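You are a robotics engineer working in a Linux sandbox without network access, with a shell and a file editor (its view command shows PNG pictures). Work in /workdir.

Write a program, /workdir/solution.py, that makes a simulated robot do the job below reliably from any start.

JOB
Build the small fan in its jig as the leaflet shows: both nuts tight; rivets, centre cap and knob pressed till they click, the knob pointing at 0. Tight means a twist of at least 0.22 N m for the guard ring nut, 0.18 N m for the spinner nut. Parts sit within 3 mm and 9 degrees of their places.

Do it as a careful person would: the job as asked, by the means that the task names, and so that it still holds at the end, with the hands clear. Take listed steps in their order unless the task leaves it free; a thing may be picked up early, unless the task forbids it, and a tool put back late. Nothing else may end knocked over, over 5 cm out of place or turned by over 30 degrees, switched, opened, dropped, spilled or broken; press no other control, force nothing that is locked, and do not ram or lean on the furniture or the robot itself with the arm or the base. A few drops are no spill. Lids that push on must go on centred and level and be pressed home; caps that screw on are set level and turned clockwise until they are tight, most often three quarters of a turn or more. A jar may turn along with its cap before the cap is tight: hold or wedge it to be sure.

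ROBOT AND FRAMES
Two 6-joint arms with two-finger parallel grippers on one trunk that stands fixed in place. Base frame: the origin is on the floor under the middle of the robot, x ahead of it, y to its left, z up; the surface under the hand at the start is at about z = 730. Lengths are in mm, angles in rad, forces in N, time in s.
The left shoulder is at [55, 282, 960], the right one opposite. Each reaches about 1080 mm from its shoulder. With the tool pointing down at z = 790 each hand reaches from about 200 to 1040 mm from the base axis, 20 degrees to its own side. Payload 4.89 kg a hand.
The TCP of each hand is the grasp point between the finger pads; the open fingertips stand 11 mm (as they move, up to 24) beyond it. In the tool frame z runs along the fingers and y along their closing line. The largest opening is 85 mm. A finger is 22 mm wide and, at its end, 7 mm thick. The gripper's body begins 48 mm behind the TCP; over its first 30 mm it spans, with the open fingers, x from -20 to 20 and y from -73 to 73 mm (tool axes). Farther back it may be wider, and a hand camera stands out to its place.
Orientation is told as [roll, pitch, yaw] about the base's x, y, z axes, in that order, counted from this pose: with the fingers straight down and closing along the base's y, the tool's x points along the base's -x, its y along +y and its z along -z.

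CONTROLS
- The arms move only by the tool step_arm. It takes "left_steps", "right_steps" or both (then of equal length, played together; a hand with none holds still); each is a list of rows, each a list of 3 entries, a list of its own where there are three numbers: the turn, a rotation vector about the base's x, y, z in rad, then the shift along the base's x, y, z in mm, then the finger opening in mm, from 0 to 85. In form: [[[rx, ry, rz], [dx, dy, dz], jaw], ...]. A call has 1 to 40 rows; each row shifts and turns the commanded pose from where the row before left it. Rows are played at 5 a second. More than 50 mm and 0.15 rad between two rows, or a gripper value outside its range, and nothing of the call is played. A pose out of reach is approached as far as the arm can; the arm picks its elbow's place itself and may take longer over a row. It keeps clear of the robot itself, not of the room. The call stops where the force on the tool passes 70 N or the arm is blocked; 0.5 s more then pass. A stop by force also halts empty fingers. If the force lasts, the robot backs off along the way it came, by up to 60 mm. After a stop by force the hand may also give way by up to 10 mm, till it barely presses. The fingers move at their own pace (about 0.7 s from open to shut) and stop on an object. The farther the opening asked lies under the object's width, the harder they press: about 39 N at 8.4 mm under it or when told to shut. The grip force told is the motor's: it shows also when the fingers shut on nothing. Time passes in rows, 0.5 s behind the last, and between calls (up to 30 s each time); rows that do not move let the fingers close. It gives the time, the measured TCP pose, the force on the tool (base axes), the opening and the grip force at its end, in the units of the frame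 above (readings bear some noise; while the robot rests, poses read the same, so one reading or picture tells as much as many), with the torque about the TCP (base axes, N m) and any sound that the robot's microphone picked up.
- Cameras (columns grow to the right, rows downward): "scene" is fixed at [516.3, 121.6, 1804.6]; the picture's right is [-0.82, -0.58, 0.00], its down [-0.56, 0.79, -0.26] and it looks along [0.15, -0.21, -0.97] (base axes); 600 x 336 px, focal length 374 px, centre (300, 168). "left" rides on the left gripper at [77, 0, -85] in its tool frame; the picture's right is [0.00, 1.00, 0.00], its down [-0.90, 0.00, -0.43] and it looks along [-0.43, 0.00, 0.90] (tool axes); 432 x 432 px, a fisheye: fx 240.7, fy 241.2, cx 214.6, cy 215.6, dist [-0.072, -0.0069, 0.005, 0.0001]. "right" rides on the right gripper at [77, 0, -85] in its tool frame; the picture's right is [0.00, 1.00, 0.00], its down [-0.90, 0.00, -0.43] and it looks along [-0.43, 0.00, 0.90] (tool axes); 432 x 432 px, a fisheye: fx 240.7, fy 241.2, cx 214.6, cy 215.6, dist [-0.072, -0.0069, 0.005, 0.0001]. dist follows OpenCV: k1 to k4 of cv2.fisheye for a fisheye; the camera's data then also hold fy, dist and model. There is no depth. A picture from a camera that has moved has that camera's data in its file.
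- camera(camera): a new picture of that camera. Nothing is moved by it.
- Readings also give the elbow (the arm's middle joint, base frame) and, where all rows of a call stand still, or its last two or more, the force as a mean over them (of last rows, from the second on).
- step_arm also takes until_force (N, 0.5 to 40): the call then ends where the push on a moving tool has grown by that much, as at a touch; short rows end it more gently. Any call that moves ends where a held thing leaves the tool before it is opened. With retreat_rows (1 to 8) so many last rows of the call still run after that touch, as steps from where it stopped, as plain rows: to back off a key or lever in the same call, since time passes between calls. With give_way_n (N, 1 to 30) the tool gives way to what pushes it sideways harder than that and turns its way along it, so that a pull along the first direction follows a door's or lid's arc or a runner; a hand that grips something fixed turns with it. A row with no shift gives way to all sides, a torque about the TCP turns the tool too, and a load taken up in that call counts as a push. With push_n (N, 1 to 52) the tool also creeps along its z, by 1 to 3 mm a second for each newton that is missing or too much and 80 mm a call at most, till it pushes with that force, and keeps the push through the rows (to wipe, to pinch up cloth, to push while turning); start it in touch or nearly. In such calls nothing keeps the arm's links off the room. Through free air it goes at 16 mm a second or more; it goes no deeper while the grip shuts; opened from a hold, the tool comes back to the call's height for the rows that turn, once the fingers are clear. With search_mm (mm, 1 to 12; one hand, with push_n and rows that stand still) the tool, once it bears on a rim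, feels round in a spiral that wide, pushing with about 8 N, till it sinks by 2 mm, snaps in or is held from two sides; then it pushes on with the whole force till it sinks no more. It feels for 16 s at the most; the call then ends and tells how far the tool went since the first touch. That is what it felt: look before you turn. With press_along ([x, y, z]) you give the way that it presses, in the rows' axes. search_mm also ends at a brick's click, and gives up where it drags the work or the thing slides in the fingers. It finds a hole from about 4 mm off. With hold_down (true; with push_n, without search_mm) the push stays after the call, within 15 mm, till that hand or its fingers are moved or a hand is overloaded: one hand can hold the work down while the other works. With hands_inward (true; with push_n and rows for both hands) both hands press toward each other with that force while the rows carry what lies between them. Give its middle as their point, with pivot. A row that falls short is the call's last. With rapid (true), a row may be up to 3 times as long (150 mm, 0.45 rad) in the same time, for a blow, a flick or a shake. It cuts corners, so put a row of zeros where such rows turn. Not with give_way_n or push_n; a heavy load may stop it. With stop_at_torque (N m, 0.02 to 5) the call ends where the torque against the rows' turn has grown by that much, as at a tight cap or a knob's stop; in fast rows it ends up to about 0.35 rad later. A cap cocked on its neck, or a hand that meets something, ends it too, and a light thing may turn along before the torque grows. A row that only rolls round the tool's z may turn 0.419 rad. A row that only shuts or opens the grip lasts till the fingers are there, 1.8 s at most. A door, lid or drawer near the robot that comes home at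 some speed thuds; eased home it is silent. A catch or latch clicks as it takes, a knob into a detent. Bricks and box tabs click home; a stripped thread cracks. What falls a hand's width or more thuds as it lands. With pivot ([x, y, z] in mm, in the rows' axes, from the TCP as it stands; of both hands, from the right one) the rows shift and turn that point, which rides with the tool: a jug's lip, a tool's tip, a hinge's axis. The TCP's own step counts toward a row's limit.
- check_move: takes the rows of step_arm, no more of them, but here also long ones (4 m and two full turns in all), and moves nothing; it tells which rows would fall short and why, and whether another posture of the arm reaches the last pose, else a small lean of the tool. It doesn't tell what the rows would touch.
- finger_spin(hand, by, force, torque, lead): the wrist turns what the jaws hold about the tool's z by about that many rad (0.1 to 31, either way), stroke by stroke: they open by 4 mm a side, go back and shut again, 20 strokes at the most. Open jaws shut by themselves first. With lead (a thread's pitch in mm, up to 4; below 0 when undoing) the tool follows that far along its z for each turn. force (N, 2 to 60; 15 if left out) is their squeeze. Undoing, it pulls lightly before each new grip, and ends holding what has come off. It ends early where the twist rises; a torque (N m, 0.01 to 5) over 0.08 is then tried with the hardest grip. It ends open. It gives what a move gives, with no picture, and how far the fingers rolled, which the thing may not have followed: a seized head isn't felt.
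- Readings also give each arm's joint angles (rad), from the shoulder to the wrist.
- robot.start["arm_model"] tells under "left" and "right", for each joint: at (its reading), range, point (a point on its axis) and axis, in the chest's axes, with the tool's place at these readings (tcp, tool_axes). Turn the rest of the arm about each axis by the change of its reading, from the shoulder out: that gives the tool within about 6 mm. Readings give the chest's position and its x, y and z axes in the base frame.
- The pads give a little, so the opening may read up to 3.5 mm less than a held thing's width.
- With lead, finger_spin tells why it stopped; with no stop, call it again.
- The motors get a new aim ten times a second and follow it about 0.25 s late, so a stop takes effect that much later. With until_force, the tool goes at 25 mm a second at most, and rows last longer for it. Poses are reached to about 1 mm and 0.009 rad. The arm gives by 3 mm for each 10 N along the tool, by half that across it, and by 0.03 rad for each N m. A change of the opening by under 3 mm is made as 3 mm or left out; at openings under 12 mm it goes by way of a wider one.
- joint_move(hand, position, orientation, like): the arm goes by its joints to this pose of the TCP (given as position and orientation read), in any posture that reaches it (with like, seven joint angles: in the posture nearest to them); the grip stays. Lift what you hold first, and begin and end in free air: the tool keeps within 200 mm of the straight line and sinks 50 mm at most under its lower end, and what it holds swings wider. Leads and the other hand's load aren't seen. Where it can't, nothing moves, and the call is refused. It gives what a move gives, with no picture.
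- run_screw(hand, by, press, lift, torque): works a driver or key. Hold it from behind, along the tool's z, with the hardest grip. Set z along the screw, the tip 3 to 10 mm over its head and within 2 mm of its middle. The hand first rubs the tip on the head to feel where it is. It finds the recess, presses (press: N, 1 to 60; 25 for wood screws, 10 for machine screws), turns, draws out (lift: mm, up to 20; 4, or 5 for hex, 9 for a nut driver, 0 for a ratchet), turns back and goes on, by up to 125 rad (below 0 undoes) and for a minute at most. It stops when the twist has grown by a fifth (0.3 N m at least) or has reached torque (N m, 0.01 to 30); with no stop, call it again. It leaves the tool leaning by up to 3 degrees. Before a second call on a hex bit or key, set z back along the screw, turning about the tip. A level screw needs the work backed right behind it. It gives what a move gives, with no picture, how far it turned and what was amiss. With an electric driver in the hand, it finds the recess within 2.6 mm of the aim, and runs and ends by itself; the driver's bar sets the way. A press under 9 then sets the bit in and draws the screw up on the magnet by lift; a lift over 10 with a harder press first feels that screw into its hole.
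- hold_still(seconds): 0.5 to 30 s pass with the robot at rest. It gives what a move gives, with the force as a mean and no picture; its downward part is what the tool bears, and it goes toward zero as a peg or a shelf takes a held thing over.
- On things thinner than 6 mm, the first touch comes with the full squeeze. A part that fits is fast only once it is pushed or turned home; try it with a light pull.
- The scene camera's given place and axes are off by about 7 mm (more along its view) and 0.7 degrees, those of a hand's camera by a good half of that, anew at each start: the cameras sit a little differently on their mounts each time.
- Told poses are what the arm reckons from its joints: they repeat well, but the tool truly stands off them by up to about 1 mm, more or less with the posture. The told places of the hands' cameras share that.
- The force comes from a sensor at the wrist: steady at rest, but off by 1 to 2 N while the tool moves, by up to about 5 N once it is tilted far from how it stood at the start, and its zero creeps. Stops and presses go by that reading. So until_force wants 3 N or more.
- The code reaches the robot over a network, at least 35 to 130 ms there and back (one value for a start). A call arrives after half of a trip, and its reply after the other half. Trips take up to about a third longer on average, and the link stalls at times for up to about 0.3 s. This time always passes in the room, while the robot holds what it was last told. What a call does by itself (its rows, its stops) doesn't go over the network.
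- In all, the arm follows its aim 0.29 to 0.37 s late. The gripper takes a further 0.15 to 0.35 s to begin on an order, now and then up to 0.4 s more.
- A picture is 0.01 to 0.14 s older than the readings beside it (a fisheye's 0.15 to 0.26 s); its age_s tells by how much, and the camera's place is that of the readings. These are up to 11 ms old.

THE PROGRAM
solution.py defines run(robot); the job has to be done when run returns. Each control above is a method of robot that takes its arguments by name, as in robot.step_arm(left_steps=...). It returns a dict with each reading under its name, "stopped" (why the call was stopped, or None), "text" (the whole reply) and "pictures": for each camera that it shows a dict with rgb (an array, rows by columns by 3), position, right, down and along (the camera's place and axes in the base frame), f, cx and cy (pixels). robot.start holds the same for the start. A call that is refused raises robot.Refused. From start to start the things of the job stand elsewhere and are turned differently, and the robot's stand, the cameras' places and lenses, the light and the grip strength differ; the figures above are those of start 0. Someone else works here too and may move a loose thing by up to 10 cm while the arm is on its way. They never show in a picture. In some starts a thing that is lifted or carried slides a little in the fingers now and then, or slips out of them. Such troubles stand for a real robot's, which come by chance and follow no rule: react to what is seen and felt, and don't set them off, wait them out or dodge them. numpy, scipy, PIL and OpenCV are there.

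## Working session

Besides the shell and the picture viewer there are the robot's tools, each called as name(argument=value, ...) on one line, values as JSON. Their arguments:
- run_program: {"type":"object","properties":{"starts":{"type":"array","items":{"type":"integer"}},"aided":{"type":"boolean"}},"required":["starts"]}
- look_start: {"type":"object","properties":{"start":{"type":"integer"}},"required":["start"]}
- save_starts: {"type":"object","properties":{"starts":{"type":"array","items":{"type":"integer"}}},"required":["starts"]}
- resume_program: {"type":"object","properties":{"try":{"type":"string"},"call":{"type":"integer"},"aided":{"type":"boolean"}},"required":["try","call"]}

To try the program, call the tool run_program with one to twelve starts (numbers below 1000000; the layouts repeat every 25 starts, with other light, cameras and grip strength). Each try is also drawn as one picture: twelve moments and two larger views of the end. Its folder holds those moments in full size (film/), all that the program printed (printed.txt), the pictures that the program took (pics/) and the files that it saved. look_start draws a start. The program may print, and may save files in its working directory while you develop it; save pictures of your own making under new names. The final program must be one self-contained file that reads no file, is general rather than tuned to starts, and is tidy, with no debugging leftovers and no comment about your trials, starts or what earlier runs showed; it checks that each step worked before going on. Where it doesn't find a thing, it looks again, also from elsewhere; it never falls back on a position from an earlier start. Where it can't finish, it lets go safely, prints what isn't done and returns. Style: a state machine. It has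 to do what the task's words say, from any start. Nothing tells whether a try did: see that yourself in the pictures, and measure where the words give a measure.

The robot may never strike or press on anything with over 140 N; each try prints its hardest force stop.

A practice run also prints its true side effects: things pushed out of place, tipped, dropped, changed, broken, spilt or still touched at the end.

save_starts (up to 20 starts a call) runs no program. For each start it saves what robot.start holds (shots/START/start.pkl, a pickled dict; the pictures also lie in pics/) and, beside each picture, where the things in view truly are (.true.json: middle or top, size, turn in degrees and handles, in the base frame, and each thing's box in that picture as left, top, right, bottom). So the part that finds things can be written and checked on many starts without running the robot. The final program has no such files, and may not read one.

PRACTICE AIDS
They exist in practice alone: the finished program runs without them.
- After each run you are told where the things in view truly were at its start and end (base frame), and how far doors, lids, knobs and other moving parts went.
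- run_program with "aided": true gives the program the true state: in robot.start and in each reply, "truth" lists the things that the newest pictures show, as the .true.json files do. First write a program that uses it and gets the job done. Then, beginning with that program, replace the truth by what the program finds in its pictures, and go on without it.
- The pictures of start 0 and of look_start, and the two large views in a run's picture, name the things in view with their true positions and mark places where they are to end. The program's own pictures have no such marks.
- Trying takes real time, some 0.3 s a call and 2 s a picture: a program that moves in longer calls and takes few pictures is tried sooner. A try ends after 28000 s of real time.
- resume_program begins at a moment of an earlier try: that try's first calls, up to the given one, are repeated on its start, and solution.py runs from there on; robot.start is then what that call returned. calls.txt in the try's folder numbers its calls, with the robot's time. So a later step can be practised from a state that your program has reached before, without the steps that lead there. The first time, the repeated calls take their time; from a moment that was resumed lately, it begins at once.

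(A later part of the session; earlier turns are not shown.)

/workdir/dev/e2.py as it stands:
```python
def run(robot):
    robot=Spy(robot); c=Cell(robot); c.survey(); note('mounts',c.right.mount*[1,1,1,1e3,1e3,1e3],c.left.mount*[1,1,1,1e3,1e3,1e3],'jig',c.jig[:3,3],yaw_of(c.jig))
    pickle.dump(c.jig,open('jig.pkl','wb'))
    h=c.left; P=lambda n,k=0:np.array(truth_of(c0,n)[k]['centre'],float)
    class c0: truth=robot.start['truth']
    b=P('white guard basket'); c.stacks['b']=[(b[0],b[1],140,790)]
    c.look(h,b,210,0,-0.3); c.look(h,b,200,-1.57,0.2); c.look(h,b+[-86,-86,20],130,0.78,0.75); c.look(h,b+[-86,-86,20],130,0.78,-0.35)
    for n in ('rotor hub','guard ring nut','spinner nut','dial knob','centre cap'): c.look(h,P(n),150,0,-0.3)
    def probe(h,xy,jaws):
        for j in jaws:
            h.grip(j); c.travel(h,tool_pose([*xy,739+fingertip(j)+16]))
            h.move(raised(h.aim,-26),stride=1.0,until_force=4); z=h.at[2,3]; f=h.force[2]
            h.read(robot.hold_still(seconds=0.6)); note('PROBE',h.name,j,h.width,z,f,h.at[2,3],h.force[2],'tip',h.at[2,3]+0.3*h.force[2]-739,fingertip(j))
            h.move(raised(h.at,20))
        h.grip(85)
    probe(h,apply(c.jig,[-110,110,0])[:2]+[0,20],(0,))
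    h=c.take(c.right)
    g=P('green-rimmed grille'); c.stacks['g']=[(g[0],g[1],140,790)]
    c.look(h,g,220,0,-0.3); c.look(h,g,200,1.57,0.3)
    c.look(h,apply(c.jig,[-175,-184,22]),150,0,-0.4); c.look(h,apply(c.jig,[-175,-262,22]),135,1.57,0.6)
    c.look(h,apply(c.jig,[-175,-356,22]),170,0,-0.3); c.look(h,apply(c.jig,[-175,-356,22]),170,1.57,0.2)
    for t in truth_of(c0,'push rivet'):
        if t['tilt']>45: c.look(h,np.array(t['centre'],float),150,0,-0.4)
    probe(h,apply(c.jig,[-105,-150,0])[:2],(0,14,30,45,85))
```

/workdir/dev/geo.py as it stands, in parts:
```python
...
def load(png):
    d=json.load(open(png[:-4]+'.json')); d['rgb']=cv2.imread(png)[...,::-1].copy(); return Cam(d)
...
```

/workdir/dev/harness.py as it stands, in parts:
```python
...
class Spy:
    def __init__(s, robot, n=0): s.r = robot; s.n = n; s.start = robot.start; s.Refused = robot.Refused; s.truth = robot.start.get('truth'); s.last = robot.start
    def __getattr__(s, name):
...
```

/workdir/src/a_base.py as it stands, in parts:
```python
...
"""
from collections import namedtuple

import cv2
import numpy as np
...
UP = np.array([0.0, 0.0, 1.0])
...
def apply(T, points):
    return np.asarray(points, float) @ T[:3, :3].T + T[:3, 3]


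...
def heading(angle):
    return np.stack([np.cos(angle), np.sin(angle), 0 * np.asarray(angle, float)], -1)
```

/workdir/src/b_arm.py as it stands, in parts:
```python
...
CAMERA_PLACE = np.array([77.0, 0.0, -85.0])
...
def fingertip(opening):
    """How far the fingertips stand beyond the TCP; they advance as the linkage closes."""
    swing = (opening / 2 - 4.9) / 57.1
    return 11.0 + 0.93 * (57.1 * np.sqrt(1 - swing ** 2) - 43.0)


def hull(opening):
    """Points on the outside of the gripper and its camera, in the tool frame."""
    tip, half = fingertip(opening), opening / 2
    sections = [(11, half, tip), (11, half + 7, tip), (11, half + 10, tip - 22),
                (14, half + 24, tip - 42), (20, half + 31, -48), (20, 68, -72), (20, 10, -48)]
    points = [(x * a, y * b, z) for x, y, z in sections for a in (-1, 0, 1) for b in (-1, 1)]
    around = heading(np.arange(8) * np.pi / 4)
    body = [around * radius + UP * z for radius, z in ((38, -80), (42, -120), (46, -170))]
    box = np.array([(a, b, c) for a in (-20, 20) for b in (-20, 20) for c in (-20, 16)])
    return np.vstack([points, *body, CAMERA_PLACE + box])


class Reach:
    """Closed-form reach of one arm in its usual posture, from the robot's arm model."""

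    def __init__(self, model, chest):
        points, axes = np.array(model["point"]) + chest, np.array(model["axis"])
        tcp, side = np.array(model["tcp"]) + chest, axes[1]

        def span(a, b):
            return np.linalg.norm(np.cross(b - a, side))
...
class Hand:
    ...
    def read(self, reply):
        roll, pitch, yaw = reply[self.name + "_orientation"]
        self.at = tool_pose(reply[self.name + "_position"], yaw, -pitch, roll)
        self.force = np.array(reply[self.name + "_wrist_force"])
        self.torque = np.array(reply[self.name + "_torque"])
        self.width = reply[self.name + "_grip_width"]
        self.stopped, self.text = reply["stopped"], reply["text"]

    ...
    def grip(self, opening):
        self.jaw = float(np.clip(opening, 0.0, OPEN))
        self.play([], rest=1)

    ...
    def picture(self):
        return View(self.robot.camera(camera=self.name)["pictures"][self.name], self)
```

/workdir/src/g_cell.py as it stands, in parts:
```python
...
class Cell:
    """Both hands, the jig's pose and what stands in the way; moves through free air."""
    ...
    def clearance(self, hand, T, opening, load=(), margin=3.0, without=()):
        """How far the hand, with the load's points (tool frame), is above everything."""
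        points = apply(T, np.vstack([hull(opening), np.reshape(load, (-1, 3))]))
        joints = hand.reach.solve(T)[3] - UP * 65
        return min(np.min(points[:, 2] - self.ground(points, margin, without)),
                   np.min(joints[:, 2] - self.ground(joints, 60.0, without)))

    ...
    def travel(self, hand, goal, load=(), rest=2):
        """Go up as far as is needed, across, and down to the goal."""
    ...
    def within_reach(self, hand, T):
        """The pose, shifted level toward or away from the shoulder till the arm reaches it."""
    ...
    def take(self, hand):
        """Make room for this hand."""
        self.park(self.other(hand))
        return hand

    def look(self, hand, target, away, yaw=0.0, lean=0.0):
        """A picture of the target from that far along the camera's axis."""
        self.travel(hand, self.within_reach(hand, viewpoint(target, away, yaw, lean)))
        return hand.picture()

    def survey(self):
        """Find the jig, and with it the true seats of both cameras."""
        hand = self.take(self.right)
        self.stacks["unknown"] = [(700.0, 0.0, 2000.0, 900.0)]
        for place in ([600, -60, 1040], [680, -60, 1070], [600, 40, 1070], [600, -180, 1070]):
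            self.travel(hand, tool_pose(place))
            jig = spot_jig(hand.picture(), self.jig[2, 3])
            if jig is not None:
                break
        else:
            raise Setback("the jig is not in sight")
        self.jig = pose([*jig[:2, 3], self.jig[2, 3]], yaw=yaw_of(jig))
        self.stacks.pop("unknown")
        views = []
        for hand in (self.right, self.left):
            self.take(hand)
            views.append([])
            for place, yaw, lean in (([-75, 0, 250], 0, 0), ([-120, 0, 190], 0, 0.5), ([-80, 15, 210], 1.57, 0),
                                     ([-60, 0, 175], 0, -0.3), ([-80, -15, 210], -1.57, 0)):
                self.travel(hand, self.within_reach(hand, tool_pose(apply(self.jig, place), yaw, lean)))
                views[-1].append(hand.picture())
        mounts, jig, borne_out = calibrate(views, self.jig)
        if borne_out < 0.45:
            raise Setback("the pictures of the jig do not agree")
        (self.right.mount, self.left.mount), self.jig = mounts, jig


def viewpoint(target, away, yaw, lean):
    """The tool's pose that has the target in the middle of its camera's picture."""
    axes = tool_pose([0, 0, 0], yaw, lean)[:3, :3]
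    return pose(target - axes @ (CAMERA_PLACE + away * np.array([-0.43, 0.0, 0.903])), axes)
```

View /workdir/tmp/m.png

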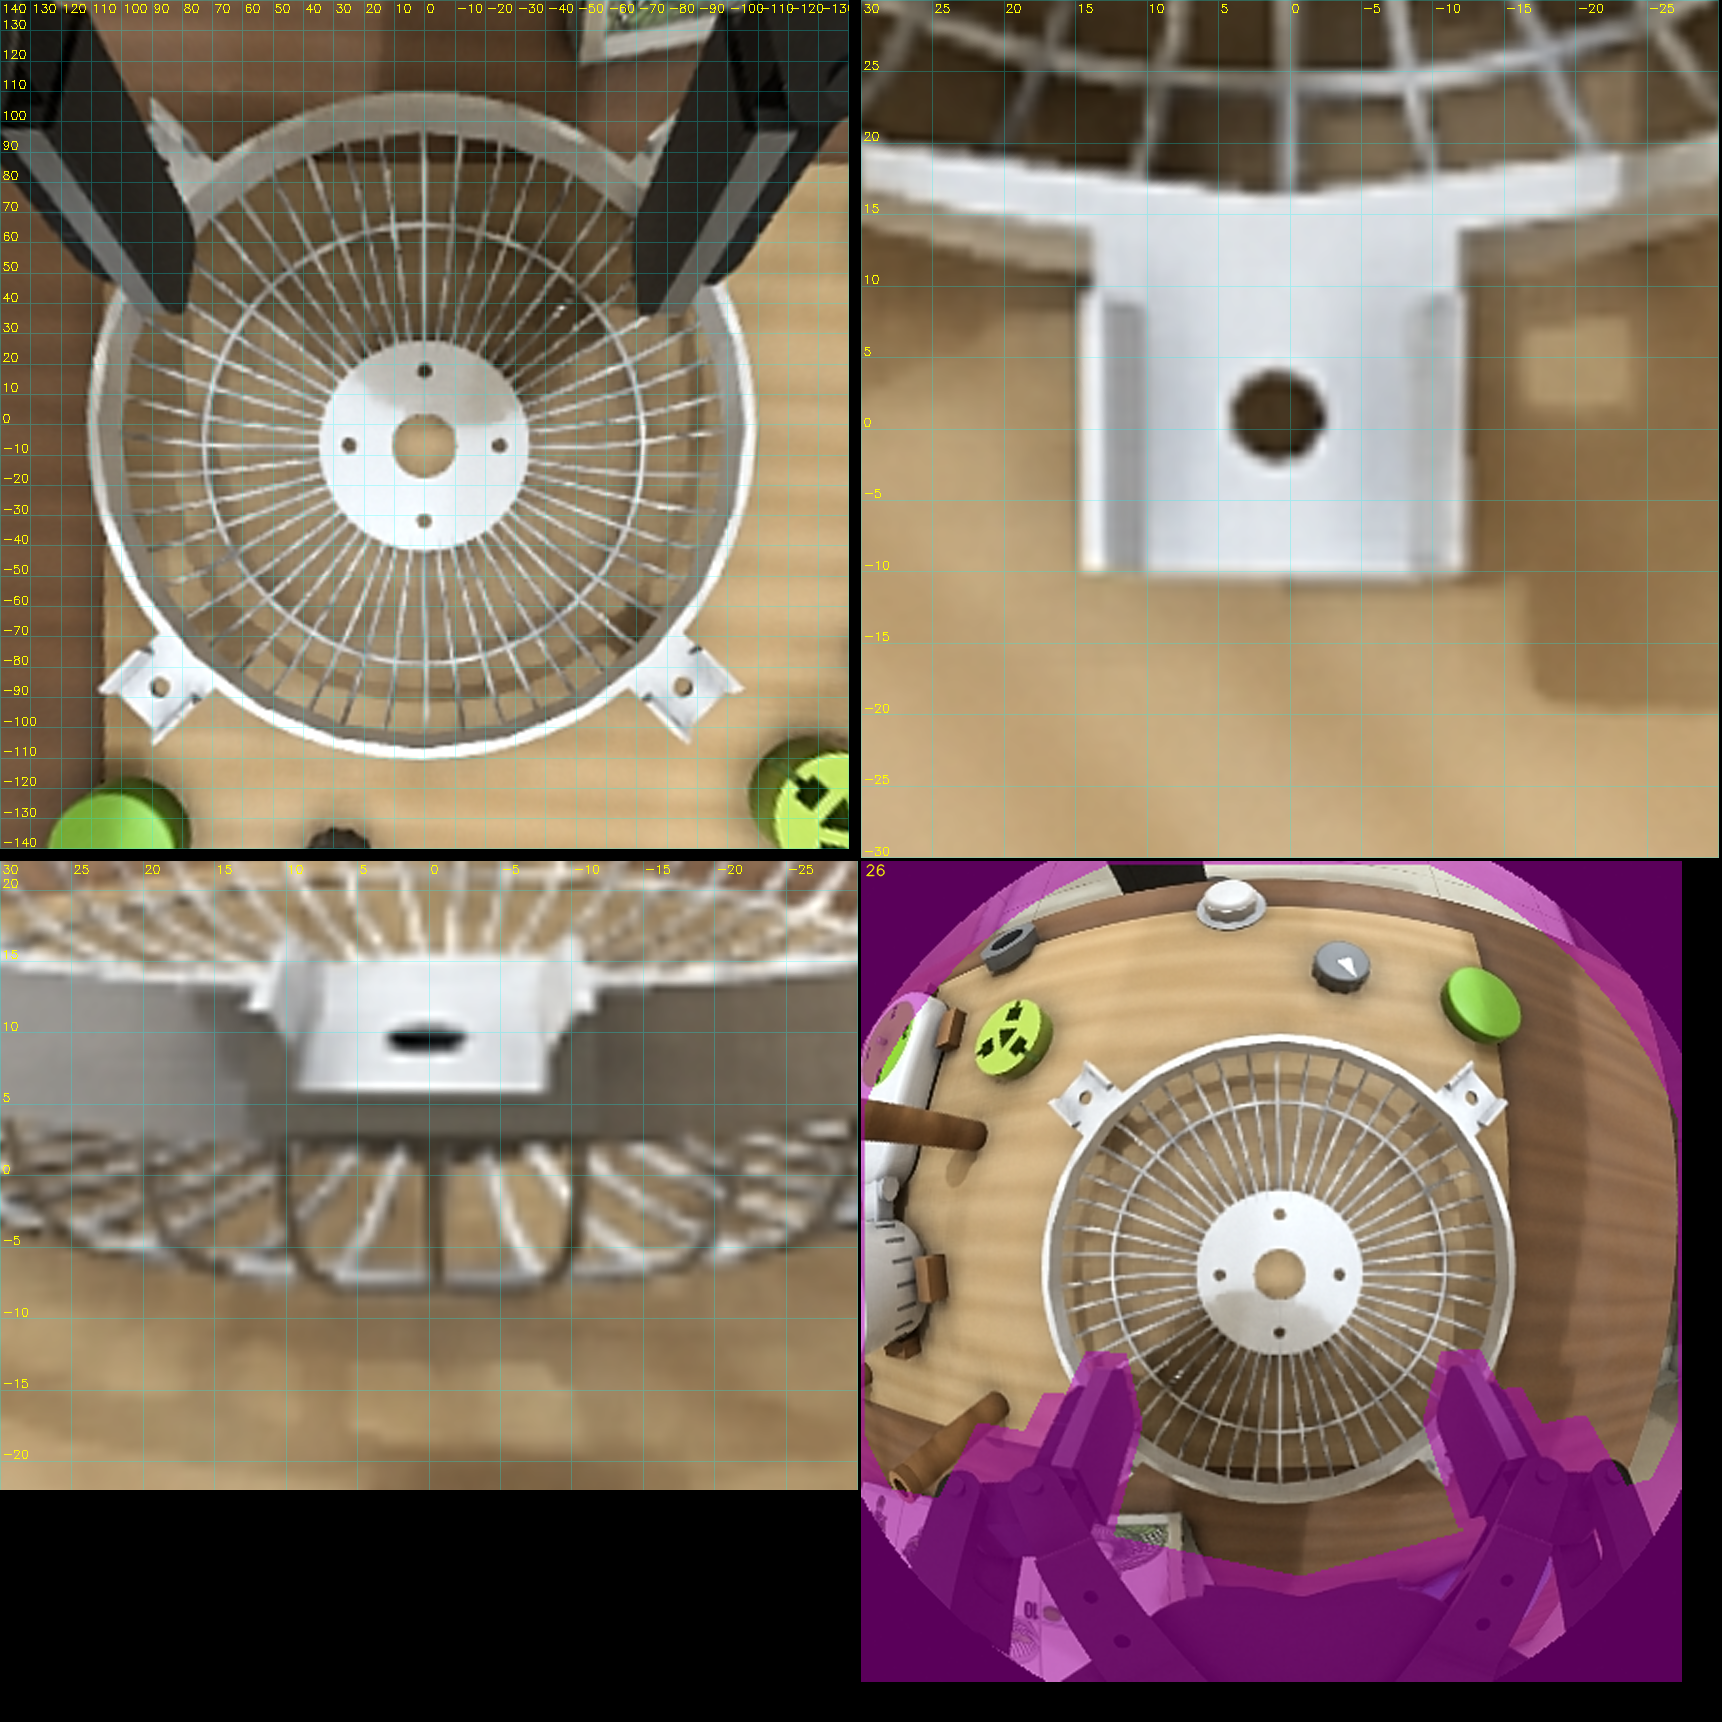

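```bash
cd /workdir; python3 - <<'E'
s=open('src/b_arm.py').read()
a=s.index("def hull"); b=s.index("class Reach")
s=s[:a]+'''@lru_cache(maxsize=None)
def hull(opening):
    """Points on the lower outside of the gripper and its camera, in the tool frame."""
    tip, half = fingertip(opening), opening / 2
    sections = [(11, half, tip), (11, half + 7, tip), (11, half + 13, tip - 18), (14, half + 24, tip - 36),
                (20, half + 31, -48), (20, 68, -72), *((20, y, -48) for y in np.arange(0, half + 20, 14))]
    points = [(x * a, y * b, z) for x, y, z in sections for a in (-1, 0, 1) for b in (-1, 1)]
    around = heading(np.arange(16) * np.pi / 8)
    body = [around * radius + UP * z for radius, z in ((30, -72), (40, -80), (42, -110), (46, -140), (46, -170))]
    box = np.array([(a, b, c) for a in (-20, 0, 20) for b in (-18, 0, 18) for c in (-20, 14)])
    return np.vstack([points, *body, CAMERA_PLACE + box])


'''+s[b:]
open('src/b_arm.py','w').write(s)
s=open('src/a_base.py').read()
s=s.replace("from collections import namedtuple\n","from collections import namedtuple\nfrom functools import lru_cache\n")
open('src/a_base.py','w').write(s)
s=open('src/g_cell.py').read()
s=s.replace("hull(opening)","hull(round(opening))")
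a=s.index("    def look("); b=s.index("    def survey")
s=s[:a]+'''    def look(self, hand, target, away, yaw=0.0, lean=0.0):
        """A picture of the target from that far along the camera's axis, or from as near as is safe."""
        for further in np.arange(0, 200, 8):
            T = self.within_reach(hand, viewpoint(target, away + further, yaw, lean))
            if self.clearance(hand, T, hand.width, margin=12.0) > 10:
                break
        self.travel(hand, T)
        return hand.picture()

'''+s[b:]
open('src/g_cell.py','w').write(s)
s=open('dev/e2.py').read()
a=s.index("    robot=Spy"); b=s.index("    h=c.left")
s=s[:a]+"    robot=Spy(robot,32); c=Cell(robot); c.jig=pickle.load(open('/workdir/runs/008_start18/jig.pkl','rb')); c.right.mount=np.array([1.78,-.67,4.47,.00086,-.00051,-.00765]); c.left.mount=np.array([-4.99,-5.2,4.61,-.00345,.00173,.00065])\n"+s[b:]
s=s.replace("class c0: truth=robot.start['truth']","class c0: truth=pickle.load(open('/workdir/runs/008_start18/v0003.pkl','rb'))['truth']")
s=s.replace("    c.look(h,b,210,0,-0.3); c.look(h,b,200,-1.57,0.2); c.look(h,b+[-86,-86,20],130,0.78,0.75); c.look(h,b+[-86,-86,20],130,0.78,-0.35)\n","")
s=s.replace("probe(h,apply(c.jig,[-110,110,0])[:2]+[0,20],(0,))","probe(h,apply(c.jig,[-150,195,0])[:2],(0,))").replace("[-105,-150,0])[:2],(0,14,30,45,85)","[20,-105,0])[:2],(0,)); h.grip(0); h.grip(85)").replace("h.grip(0); h.grip(85)","c.take(c.left); probe(c.left,apply(c.jig,[-155,205,0])[:2],(14,30,45,85))")
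open('dev/e2.py','w').write(s)
E
cat src/*.py dev/harness.py dev/e2.py > solution.py
```

```text
(no output)
```

resume_program(try="runs/008_start18", call=31, aided=true)

```text
start 18: the program crashed; ended at 84 s after 0 calls; force stops 0; side effects: none; picture: runs/009_start18/film.png
truly, at the start (base frame, mm): white guard basket middle [718.0, 212.0, 764.0], turned -90.0 degrees; rotor hub middle [576.0, 56.0, 748.0], turned -42.0 degrees; rotor blade middle [544.0, -163.0, 752.0], turned 0.0 degrees; rotor blade middle [544.0, -241.0, 752.0], turned 0.0 degrees; rotor blade middle [544.0, -319.0, 752.0], turned 0.0 degrees; green-rimmed grille middle [718.0, -328.0, 760.0], turned -90.0 degrees; guard ring nut middle [489.0, 30.0, 745.0], turned 82.0 degrees; spinner nut middle [494.0, 185.0, 749.0], turned -151.0 degrees; push rivet middle [458.0, -397.0, 737.0], turned 47.0 degrees; push rivet middle [582.0, -372.0, 746.0], turned -35.0 degrees; push rivet middle [508.0, -455.0, 746.0], turned 148.0 degrees; push rivet middle [568.0, -436.0, 753.0], turned -90.0 degrees; centre cap middle [560.0, 331.0, 747.0], turned -132.0 degrees; dial knob middle [548.0, 247.0, 747.0], turned -65.0 degrees; small fan body middle [634.0, -58.0, 800.0], turned -90.0 degrees; fan jig board middle [663.0, -58.0, 792.0], turned -90.0 degrees
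truly, at the end (base frame, mm): white guard basket middle [718.0, 212.0, 764.0], turned -90.0 degrees; rotor hub middle [576.0, 56.0, 748.0], turned -42.0 degrees; rotor blade middle [544.0, -163.0, 752.0], turned 0.0 degrees; rotor blade middle [544.0, -241.0, 752.0], turned 0.0 degrees; rotor blade middle [544.0, -319.0, 752.0], turned 0.0 degrees; green-rimmed grille middle [718.0, -328.0, 760.0], turned -90.0 degrees; guard ring nut middle [489.0, 30.0, 745.0], turned 82.0 degrees; spinner nut middle [494.0, 185.0, 749.0], turned -151.0 degrees; push rivet middle [458.0, -397.0, 737.0], turned 47.0 degrees; push rivet middle [582.0, -372.0, 746.0], turned -35.0 degrees; push rivet middle [508.0, -455.0, 746.0], turned 148.0 degrees; push rivet middle [568.0, -436.0, 753.0], turned -90.0 degrees; centre cap middle [560.0, 331.0, 747.0], turned -132.0 degrees; dial knob middle [548.0, 247.0, 747.0], turned -65.0 degrees; small fan body middle [634.0, -58.0, 800.0], turned -90.0 degrees; fan jig board middle [663.0, -58.0, 792.0], turned -90.0 degrees
Traceback (most recent call last):
  File "solution.py", line 676
    probe(h,apply(c.jig,[20,-105,0])[:2],(0,)); c.take(c.left); probe(c.left,apply(c.jig,[-155,205,0])[:2],(14,30,45,85)))
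                                                                                                                         ^
SyntaxError: unmatched ')'
```

```bash
cd /workdir; D=$(ls -d runs/*_start18* | tail -1); echo $D; grep -n "mounts\|PROBE\|reach" $D/log.txt | cut -c1-260; grep -A1 until $D/log.txt | head -2; ls $D | grep '^v' | tr '\n' ' '
```

```text
runs/009_start18grep: runs/009_start18/log.txt: No such file or directory
grep: runs/009_start18/log.txt: No such file or directory
```

```bash
cd /workdir; cat > build.sh <<'E'
#!/bin/bash
# build.sh [dev file]: without one, the plain program
cd /workdir
if [ -n "$1" ]; then cat src/*.py dev/harness.py $1 > solution.py; else cat src/*.py > solution.py; fi
python3 - <<'P'
import ast,builtins,symtable
s=open('/workdir/solution.py').read(); t=symtable.symtable(s,'s','exec')
known={x.get_name() for x in t.get_symbols() if x.is_assigned() or x.is_imported() or x.is_namespace()}|set(dir(builtins))
def walk(t):
    for x in t.get_symbols():
        if x.is_global() and x.is_referenced() and x.get_name() not in known: print('UNDEFINED',x.get_name(),'in',t.get_name())
    for c in t.get_children(): walk(c)
walk(t); print('built',s.count('\n'),'lines')
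P
E
chmod +x build.sh; sed -i 's/(14,30,45,85)))/(14,30,45,85))/' dev/e2.py
sed -i "s/s.last = robot.start$/s.last = robot.start; s.start.setdefault('arm_model', pickle.load(open('\/workdir\/shots\/0\/start.pkl','rb'))['arm_model'])/" dev/harness.py; ./build.sh dev/e2.py
```

```text
built 676 lines
```

resume_program(try="runs/008_start18", call=31, aided=true)

```text
start 18: the program ran to its end; ended at 231 s after 63 calls; force stops 0; side effects: none; picture: runs/010_start18/film.png
truly, at the start (base frame, mm): white guard basket middle [718.0, 212.0, 764.0], turned -90.0 degrees; rotor hub middle [576.0, 56.0, 748.0], turned -42.0 degrees; rotor blade middle [544.0, -163.0, 752.0], turned 0.0 degrees; rotor blade middle [544.0, -241.0, 752.0], turned 0.0 degrees; rotor blade middle [544.0, -319.0, 752.0], turned 0.0 degrees; green-rimmed grille middle [718.0, -328.0, 760.0], turned -90.0 degrees; guard ring nut middle [489.0, 30.0, 745.0], turned 82.0 degrees; spinner nut middle [494.0, 185.0, 749.0], turned -151.0 degrees; push rivet middle [458.0, -397.0, 737.0], turned 47.0 degrees; push rivet middle [582.0, -372.0, 746.0], turned -35.0 degrees; push rivet middle [508.0, -455.0, 746.0], turned 148.0 degrees; push rivet middle [568.0, -436.0, 753.0], turned -90.0 degrees; centre cap middle [560.0, 331.0, 747.0], turned -132.0 degrees; dial knob middle [548.0, 247.0, 747.0], turned -65.0 degrees; small fan body middle [634.0, -58.0, 800.0], turned -90.0 degrees; fan jig board middle [663.0, -58.0, 792.0], turned -90.0 degrees
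truly, at the end (base frame, mm): white guard basket middle [718.0, 212.0, 764.0], turned -90.0 degrees; rotor hub middle [576.0, 56.0, 748.0], turned -42.0 degrees; rotor blade middle [544.0, -163.0, 752.0], turned 0.0 degrees; rotor blade middle [544.0, -241.0, 752.0], turned 0.0 degrees; rotor blade middle [544.0, -319.0, 752.0], turned 0.0 degrees; green-rimmed grille middle [718.0, -328.0, 760.0], turned -90.0 degrees; guard ring nut middle [489.0, 30.0, 745.0], turned 82.0 degrees; spinner nut middle [494.0, 185.0, 749.0], turned -151.0 degrees; push rivet middle [458.0, -397.0, 737.0], turned 47.0 degrees; push rivet middle [583.0, -371.0, 746.0], turned 47.0 degrees; push rivet middle [509.0, -454.0, 746.0], turned 69.0 degrees; push rivet middle [568.0, -436.0, 753.0], turned -90.0 degrees; centre cap middle [560.0, 331.0, 747.0], turned -132.0 degrees; dial knob middle [548.0, 247.0, 747.0], turned -65.0 degrees; small fan body middle [634.0, -58.0, 800.0], turned -90.0 degrees; fan jig board middle [663.0, -58.0, 792.0], turned -90.0 degrees
```

```bash
cd /workdir; D=$(ls -d runs/*_start18* | tail -1); echo $D; grep -n "mounts\|PROBE\|reach" $D/log.txt | cut -c1-260; grep -A1 until $D/log.txt | head -2; ls $D | grep '^v' | tr '\n' ' '
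```

```text
runs/010_start18
15:PROBE left 0 0.0 763.0 1.2 763.0 0.8 tip 24.24000000000001 23.917110675220208
41:PROBE right 0 0.0 763.9 1.1 763.9 0.3 tip 24.99000000000001 23.917110675220208
49:PROBE left 14 13.9 763.3 1.1 763.3 0.9 tip 24.569999999999936 24.07707453779604
55:PROBE left 30 29.9 762.6 1.1 762.6 0.5 tip 23.75 23.275669038098037
61:PROBE left 45 45.2 760.9 0.9 760.9 0.0 tip 21.899999999999977 21.527493851140324
67:PROBE left 85 85.2 750.2 1.5 750.2 1.1 tip 11.530000000000086 10.974579129524185
#45 t107 L  26r d[0.0, 0.0, -26.0] j0 {'until_force': 4}-> 567.2,137,763 o 0,0.002,0.003 F -0.2,-0.3,1.2 T 0.02,-0.03,0.02 w 0/28 stopped in row 19 (left hand): the force on the tool changed by as much as was asked; the commanded pose now lies on the row's line, as far along as the tool got
#46 t108 L hold_still  {'seconds': 0.6}-> 567.2,137,763 o 0,0.002,0.003 F 0.4,-0.5,0.8 T 0.07,0.05,0.02 w 0/28 
v0034.pkl v0036.pkl v0038.pkl v0040.pkl v0042.pkl v0051.pkl v0053.pkl v0055.pkl v0057.pkl v0059.pkl v0061.pkl v0063.pkl v0065.pkl v0067.pkl 
```

```bash
cd /workdir && ls && wc -l src/*.py dev/*.py && cat src/a_base.py src/b_arm.py
```

```text
build.sh
dev
pics
runs
shots
solution.py
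src
start0
tmp
   93 src/a_base.py
  127 src/b_arm.py
  209 src/c_vision.py
   67 src/d_jig.py
  126 src/g_cell.py
   16 dev/e1.py
   22 dev/e2.py
   22 dev/edge.py
   41 dev/geo.py
   32 dev/harness.py
   14 dev/mont.py
   31 dev/mv.py
   48 dev/off.py
   23 dev/view.py
  871 total
"""Build the small fan in its jig.

Lengths are in mm, angles in rad.  Poses are 4 x 4 matrices.  The jig frame has its origin on the
motor's axis at the height of the table top, with x pointing from the dial to the motor.
"""
from collections import namedtuple
from functools import lru_cache

import cv2
import numpy as np
from scipy.ndimage import map_coordinates, maximum_filter
from scipy.spatial.transform import Rotation

UP = np.array([0.0, 0.0, 1.0])
DOWN_AXES = np.diag([-1.0, 1.0, -1.0])


class Setback(Exception):
    """A step did not work this time; it may be tried again."""


# ---------------------------------------------------------------- poses

def turn(vector):
    return Rotation.from_rotvec(vector).as_matrix()


def pose(position=(0, 0, 0), axes=None, yaw=0.0):
    T = np.eye(4)
    T[:3, :3] = turn([0, 0, yaw]) if axes is None else axes
    T[:3, 3] = position
    return T


def tool_pose(position, yaw=0.0, lean=0.0, roll=0.0):
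    """Fingers down, then leaning forward (away from the hand's camera), then turned by yaw."""
    return pose(position, Rotation.from_euler("xyz", [roll, -lean, yaw]).as_matrix() @ DOWN_AXES)


def tool_angles(T):
    roll, pitch, yaw = Rotation.from_matrix(T[:3, :3] @ DOWN_AXES).as_euler("xyz")
    return np.array([yaw, -pitch, roll])


def inverse(T):
    return pose(-T[:3, :3].T @ T[:3, 3], T[:3, :3].T)


def apply(T, points):
    return np.asarray(points, float) @ T[:3, :3].T + T[:3, 3]


def shifted(T, by):
    return pose(T[:3, 3] + by, T[:3, :3])


def raised(T, height):
    return shifted(T, UP * height)


def nudged(T, step):
    """T moved in its own frame by three lengths and three turns."""
    return T @ pose(step[:3], turn(step[3:]))


def difference(A, B):
    """The shift and the turn, in base axes, that lead from A to B."""
    return B[:3, 3] - A[:3, 3], Rotation.from_matrix(B[:3, :3] @ A[:3, :3].T).as_rotvec()


def distance(A, B):
    return float(np.linalg.norm(A[:3, 3] - B[:3, 3]))


def yaw_of(T):
    return float(np.arctan2(T[1, 0] - T[0, 1], T[0, 0] + T[1, 1]))


def tilt_of(T):
    return float(np.arccos(np.clip(T[2, 2], -1, 1)))


def wrap(angle, period=2 * np.pi):
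    return (angle + period / 2) % period - period / 2


def unit(v):
    return v / (np.linalg.norm(v, axis=-1, keepdims=True) + 1e-12)


def heading(angle):
    return np.stack([np.cos(angle), np.sin(angle), 0 * np.asarray(angle, float)], -1)


# ---------------------------------------------------------------- the arms

CAMERA_PLACE = np.array([77.0, 0.0, -85.0])
OPEN = 85.0


def fingertip(opening):
    """How far the fingertips stand beyond the TCP; they advance as the linkage closes."""
    swing = (opening / 2 - 4.9) / 57.1
    return 11.0 + 0.93 * (57.1 * np.sqrt(1 - swing ** 2) - 43.0)


@lru_cache(maxsize=None)
def hull(opening):
    """Points on the lower outside of the gripper and its camera, in the tool frame."""
    tip, half = fingertip(opening), opening / 2
    sections = [(11, half, tip), (11, half + 7, tip), (11, half + 13, tip - 18), (14, half + 24, tip - 36),
                (20, half + 31, -48), (20, 68, -72), *((20, y, -48) for y in np.arange(0, half + 20, 14))]
    points = [(x * a, y * b, z) for x, y, z in sections for a in (-1, 0, 1) for b in (-1, 1)]
    around = heading(np.arange(16) * np.pi / 8)
    body = [around * radius + UP * z for radius, z in ((30, -72), (40, -80), (42, -110), (46, -140), (46, -170))]
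    box = np.array([(a, b, c) for a in (-20, 0, 20) for b in (-18, 0, 18) for c in (-20, 14)])
    return np.vstack([points, *body, CAMERA_PLACE + box])


class Reach:
    """Closed-form reach of one arm in its usual posture, from the robot's arm model."""

    def __init__(self, model, chest):
        points, axes = np.array(model["point"]) + chest, np.array(model["axis"])
        tcp, side = np.array(model["tcp"]) + chest, axes[1]

        def span(a, b):
            return np.linalg.norm(np.cross(b - a, side))

        self.base = points[0]
        self.length = span(points[1], points[3]) + span(points[3], points[4])
        self.neck = abs((points[6] - points[5]) @ axes[5])
        self.hand = abs((tcp - points[5]) @ axes[6])
        self.offset = (points[6] - points[0]) @ side
        self.roll_limit = model["range"][6][1] - 0.12

    def solve(self, T):
        """Spare reach, spare room in front of the trunk, the last joint's angle, the wrist's joints."""
        x, z = T[:3, 0], T[:3, 2]
        centre = T[:3, 3] - self.hand * z
        flat = (centre - self.base)[:2]
        bearing = np.arctan2(flat[1], flat[0]) - np.arcsin(
            np.clip(self.offset / np.linalg.norm(flat), -1, 1))
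        ahead, side = heading(bearing), heading(bearing + np.pi / 2)
        axis = unit(np.cross(z, side))
        wrist = centre - self.neck * axis
        out, high = (wrist - self.base) @ ahead, wrist[2] - self.base[2]
        roll = np.arctan2(np.cross(axis, -x) @ -z, axis @ -x)
        return self.length - np.hypot(out, high), out - 215.0, roll, np.array([centre, wrist])

    def spare(self, T):
        """How far the pose lies inside the arm's limits; below zero it is out of reach."""
        stretch, room, roll, _ = self.solve(T)
        return min(stretch, room, 200.0 * (self.roll_limit - abs(roll)))


class Hand:
    """One arm with its gripper and camera."""

    def __init__(self, robot, name, start):
        self.robot, self.name = robot, name
        self.side = 1 if name == "left" else -1
        self.reach = Reach(start["arm_model"][name], np.array(start["chest position"]))
        self.mount = np.zeros(6)
        self.jaw = OPEN
        self.read(start)
        self.aim = self.at

    def read(self, reply):
        roll, pitch, yaw = reply[self.name + "_orientation"]
        self.at = tool_pose(reply[self.name + "_position"], yaw, -pitch, roll)
        self.force = np.array(reply[self.name + "_wrist_force"])
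        self.torque = np.array(reply[self.name + "_torque"])
        self.width = reply[self.name + "_grip_width"]
        self.stopped, self.text = reply["stopped"], reply["text"]

    def play(self, path, rest=0, **options):
        """Play the poses as rows, then `rest` still rows.  True if nothing stopped the hand."""
        path = list(path)
        path += [path[-1] if path else self.aim] * rest
        for first in range(0, len(path), 40):
            rows = []
            for T in path[first:first + 40]:
                shift, rotation = difference(self.aim, T)
                rows.append([rotation.tolist(), shift.tolist(), float(self.jaw)])
                self.aim = T
            self.read(self.robot.step_arm(**{self.name + "_steps": rows}, **options))
            short = "out of reach" in self.text
            if self.stopped or short or "push_n" in options:
                self.aim = self.at
            if self.stopped or short:
                return False
        return True

    def line(self, goal, stride=30.0, start=None):
        start = self.aim if start is None else start
        shift, rotation = difference(start, goal)
        count = int(max(1, np.ceil(np.linalg.norm(shift) / stride), np.ceil(np.linalg.norm(rotation) / 0.12)))
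        return [pose(start[:3, 3] + shift * k / count, turn(rotation * k / count) @ start[:3, :3])
                for k in range(1, count + 1)]

    def move(self, goal, stride=30.0, rest=0, **options):
        return self.play(self.line(goal, stride), rest, **options)

    def grip(self, opening):
        self.jaw = float(np.clip(opening, 0.0, OPEN))
        self.play([], rest=1)

    def settle(self, goal, tolerance=0.45):
        """Take out what the arm's dead band leaves, by short hops that end on a corrected aim."""
        for _ in range(4):
            shift, rotation = difference(self.at, goal)
            if np.linalg.norm(shift[:2]) < tolerance and np.linalg.norm(rotation) < 0.007:
                return
            hop = pose(goal[:3, 3] + UP * 2.5, turn([0, 0, 0.02]) @ goal[:3, :3])
            self.play([hop, hop, goal], rest=1)

    def picture(self):
        return View(self.robot.camera(camera=self.name)["pictures"][self.name], self)
```

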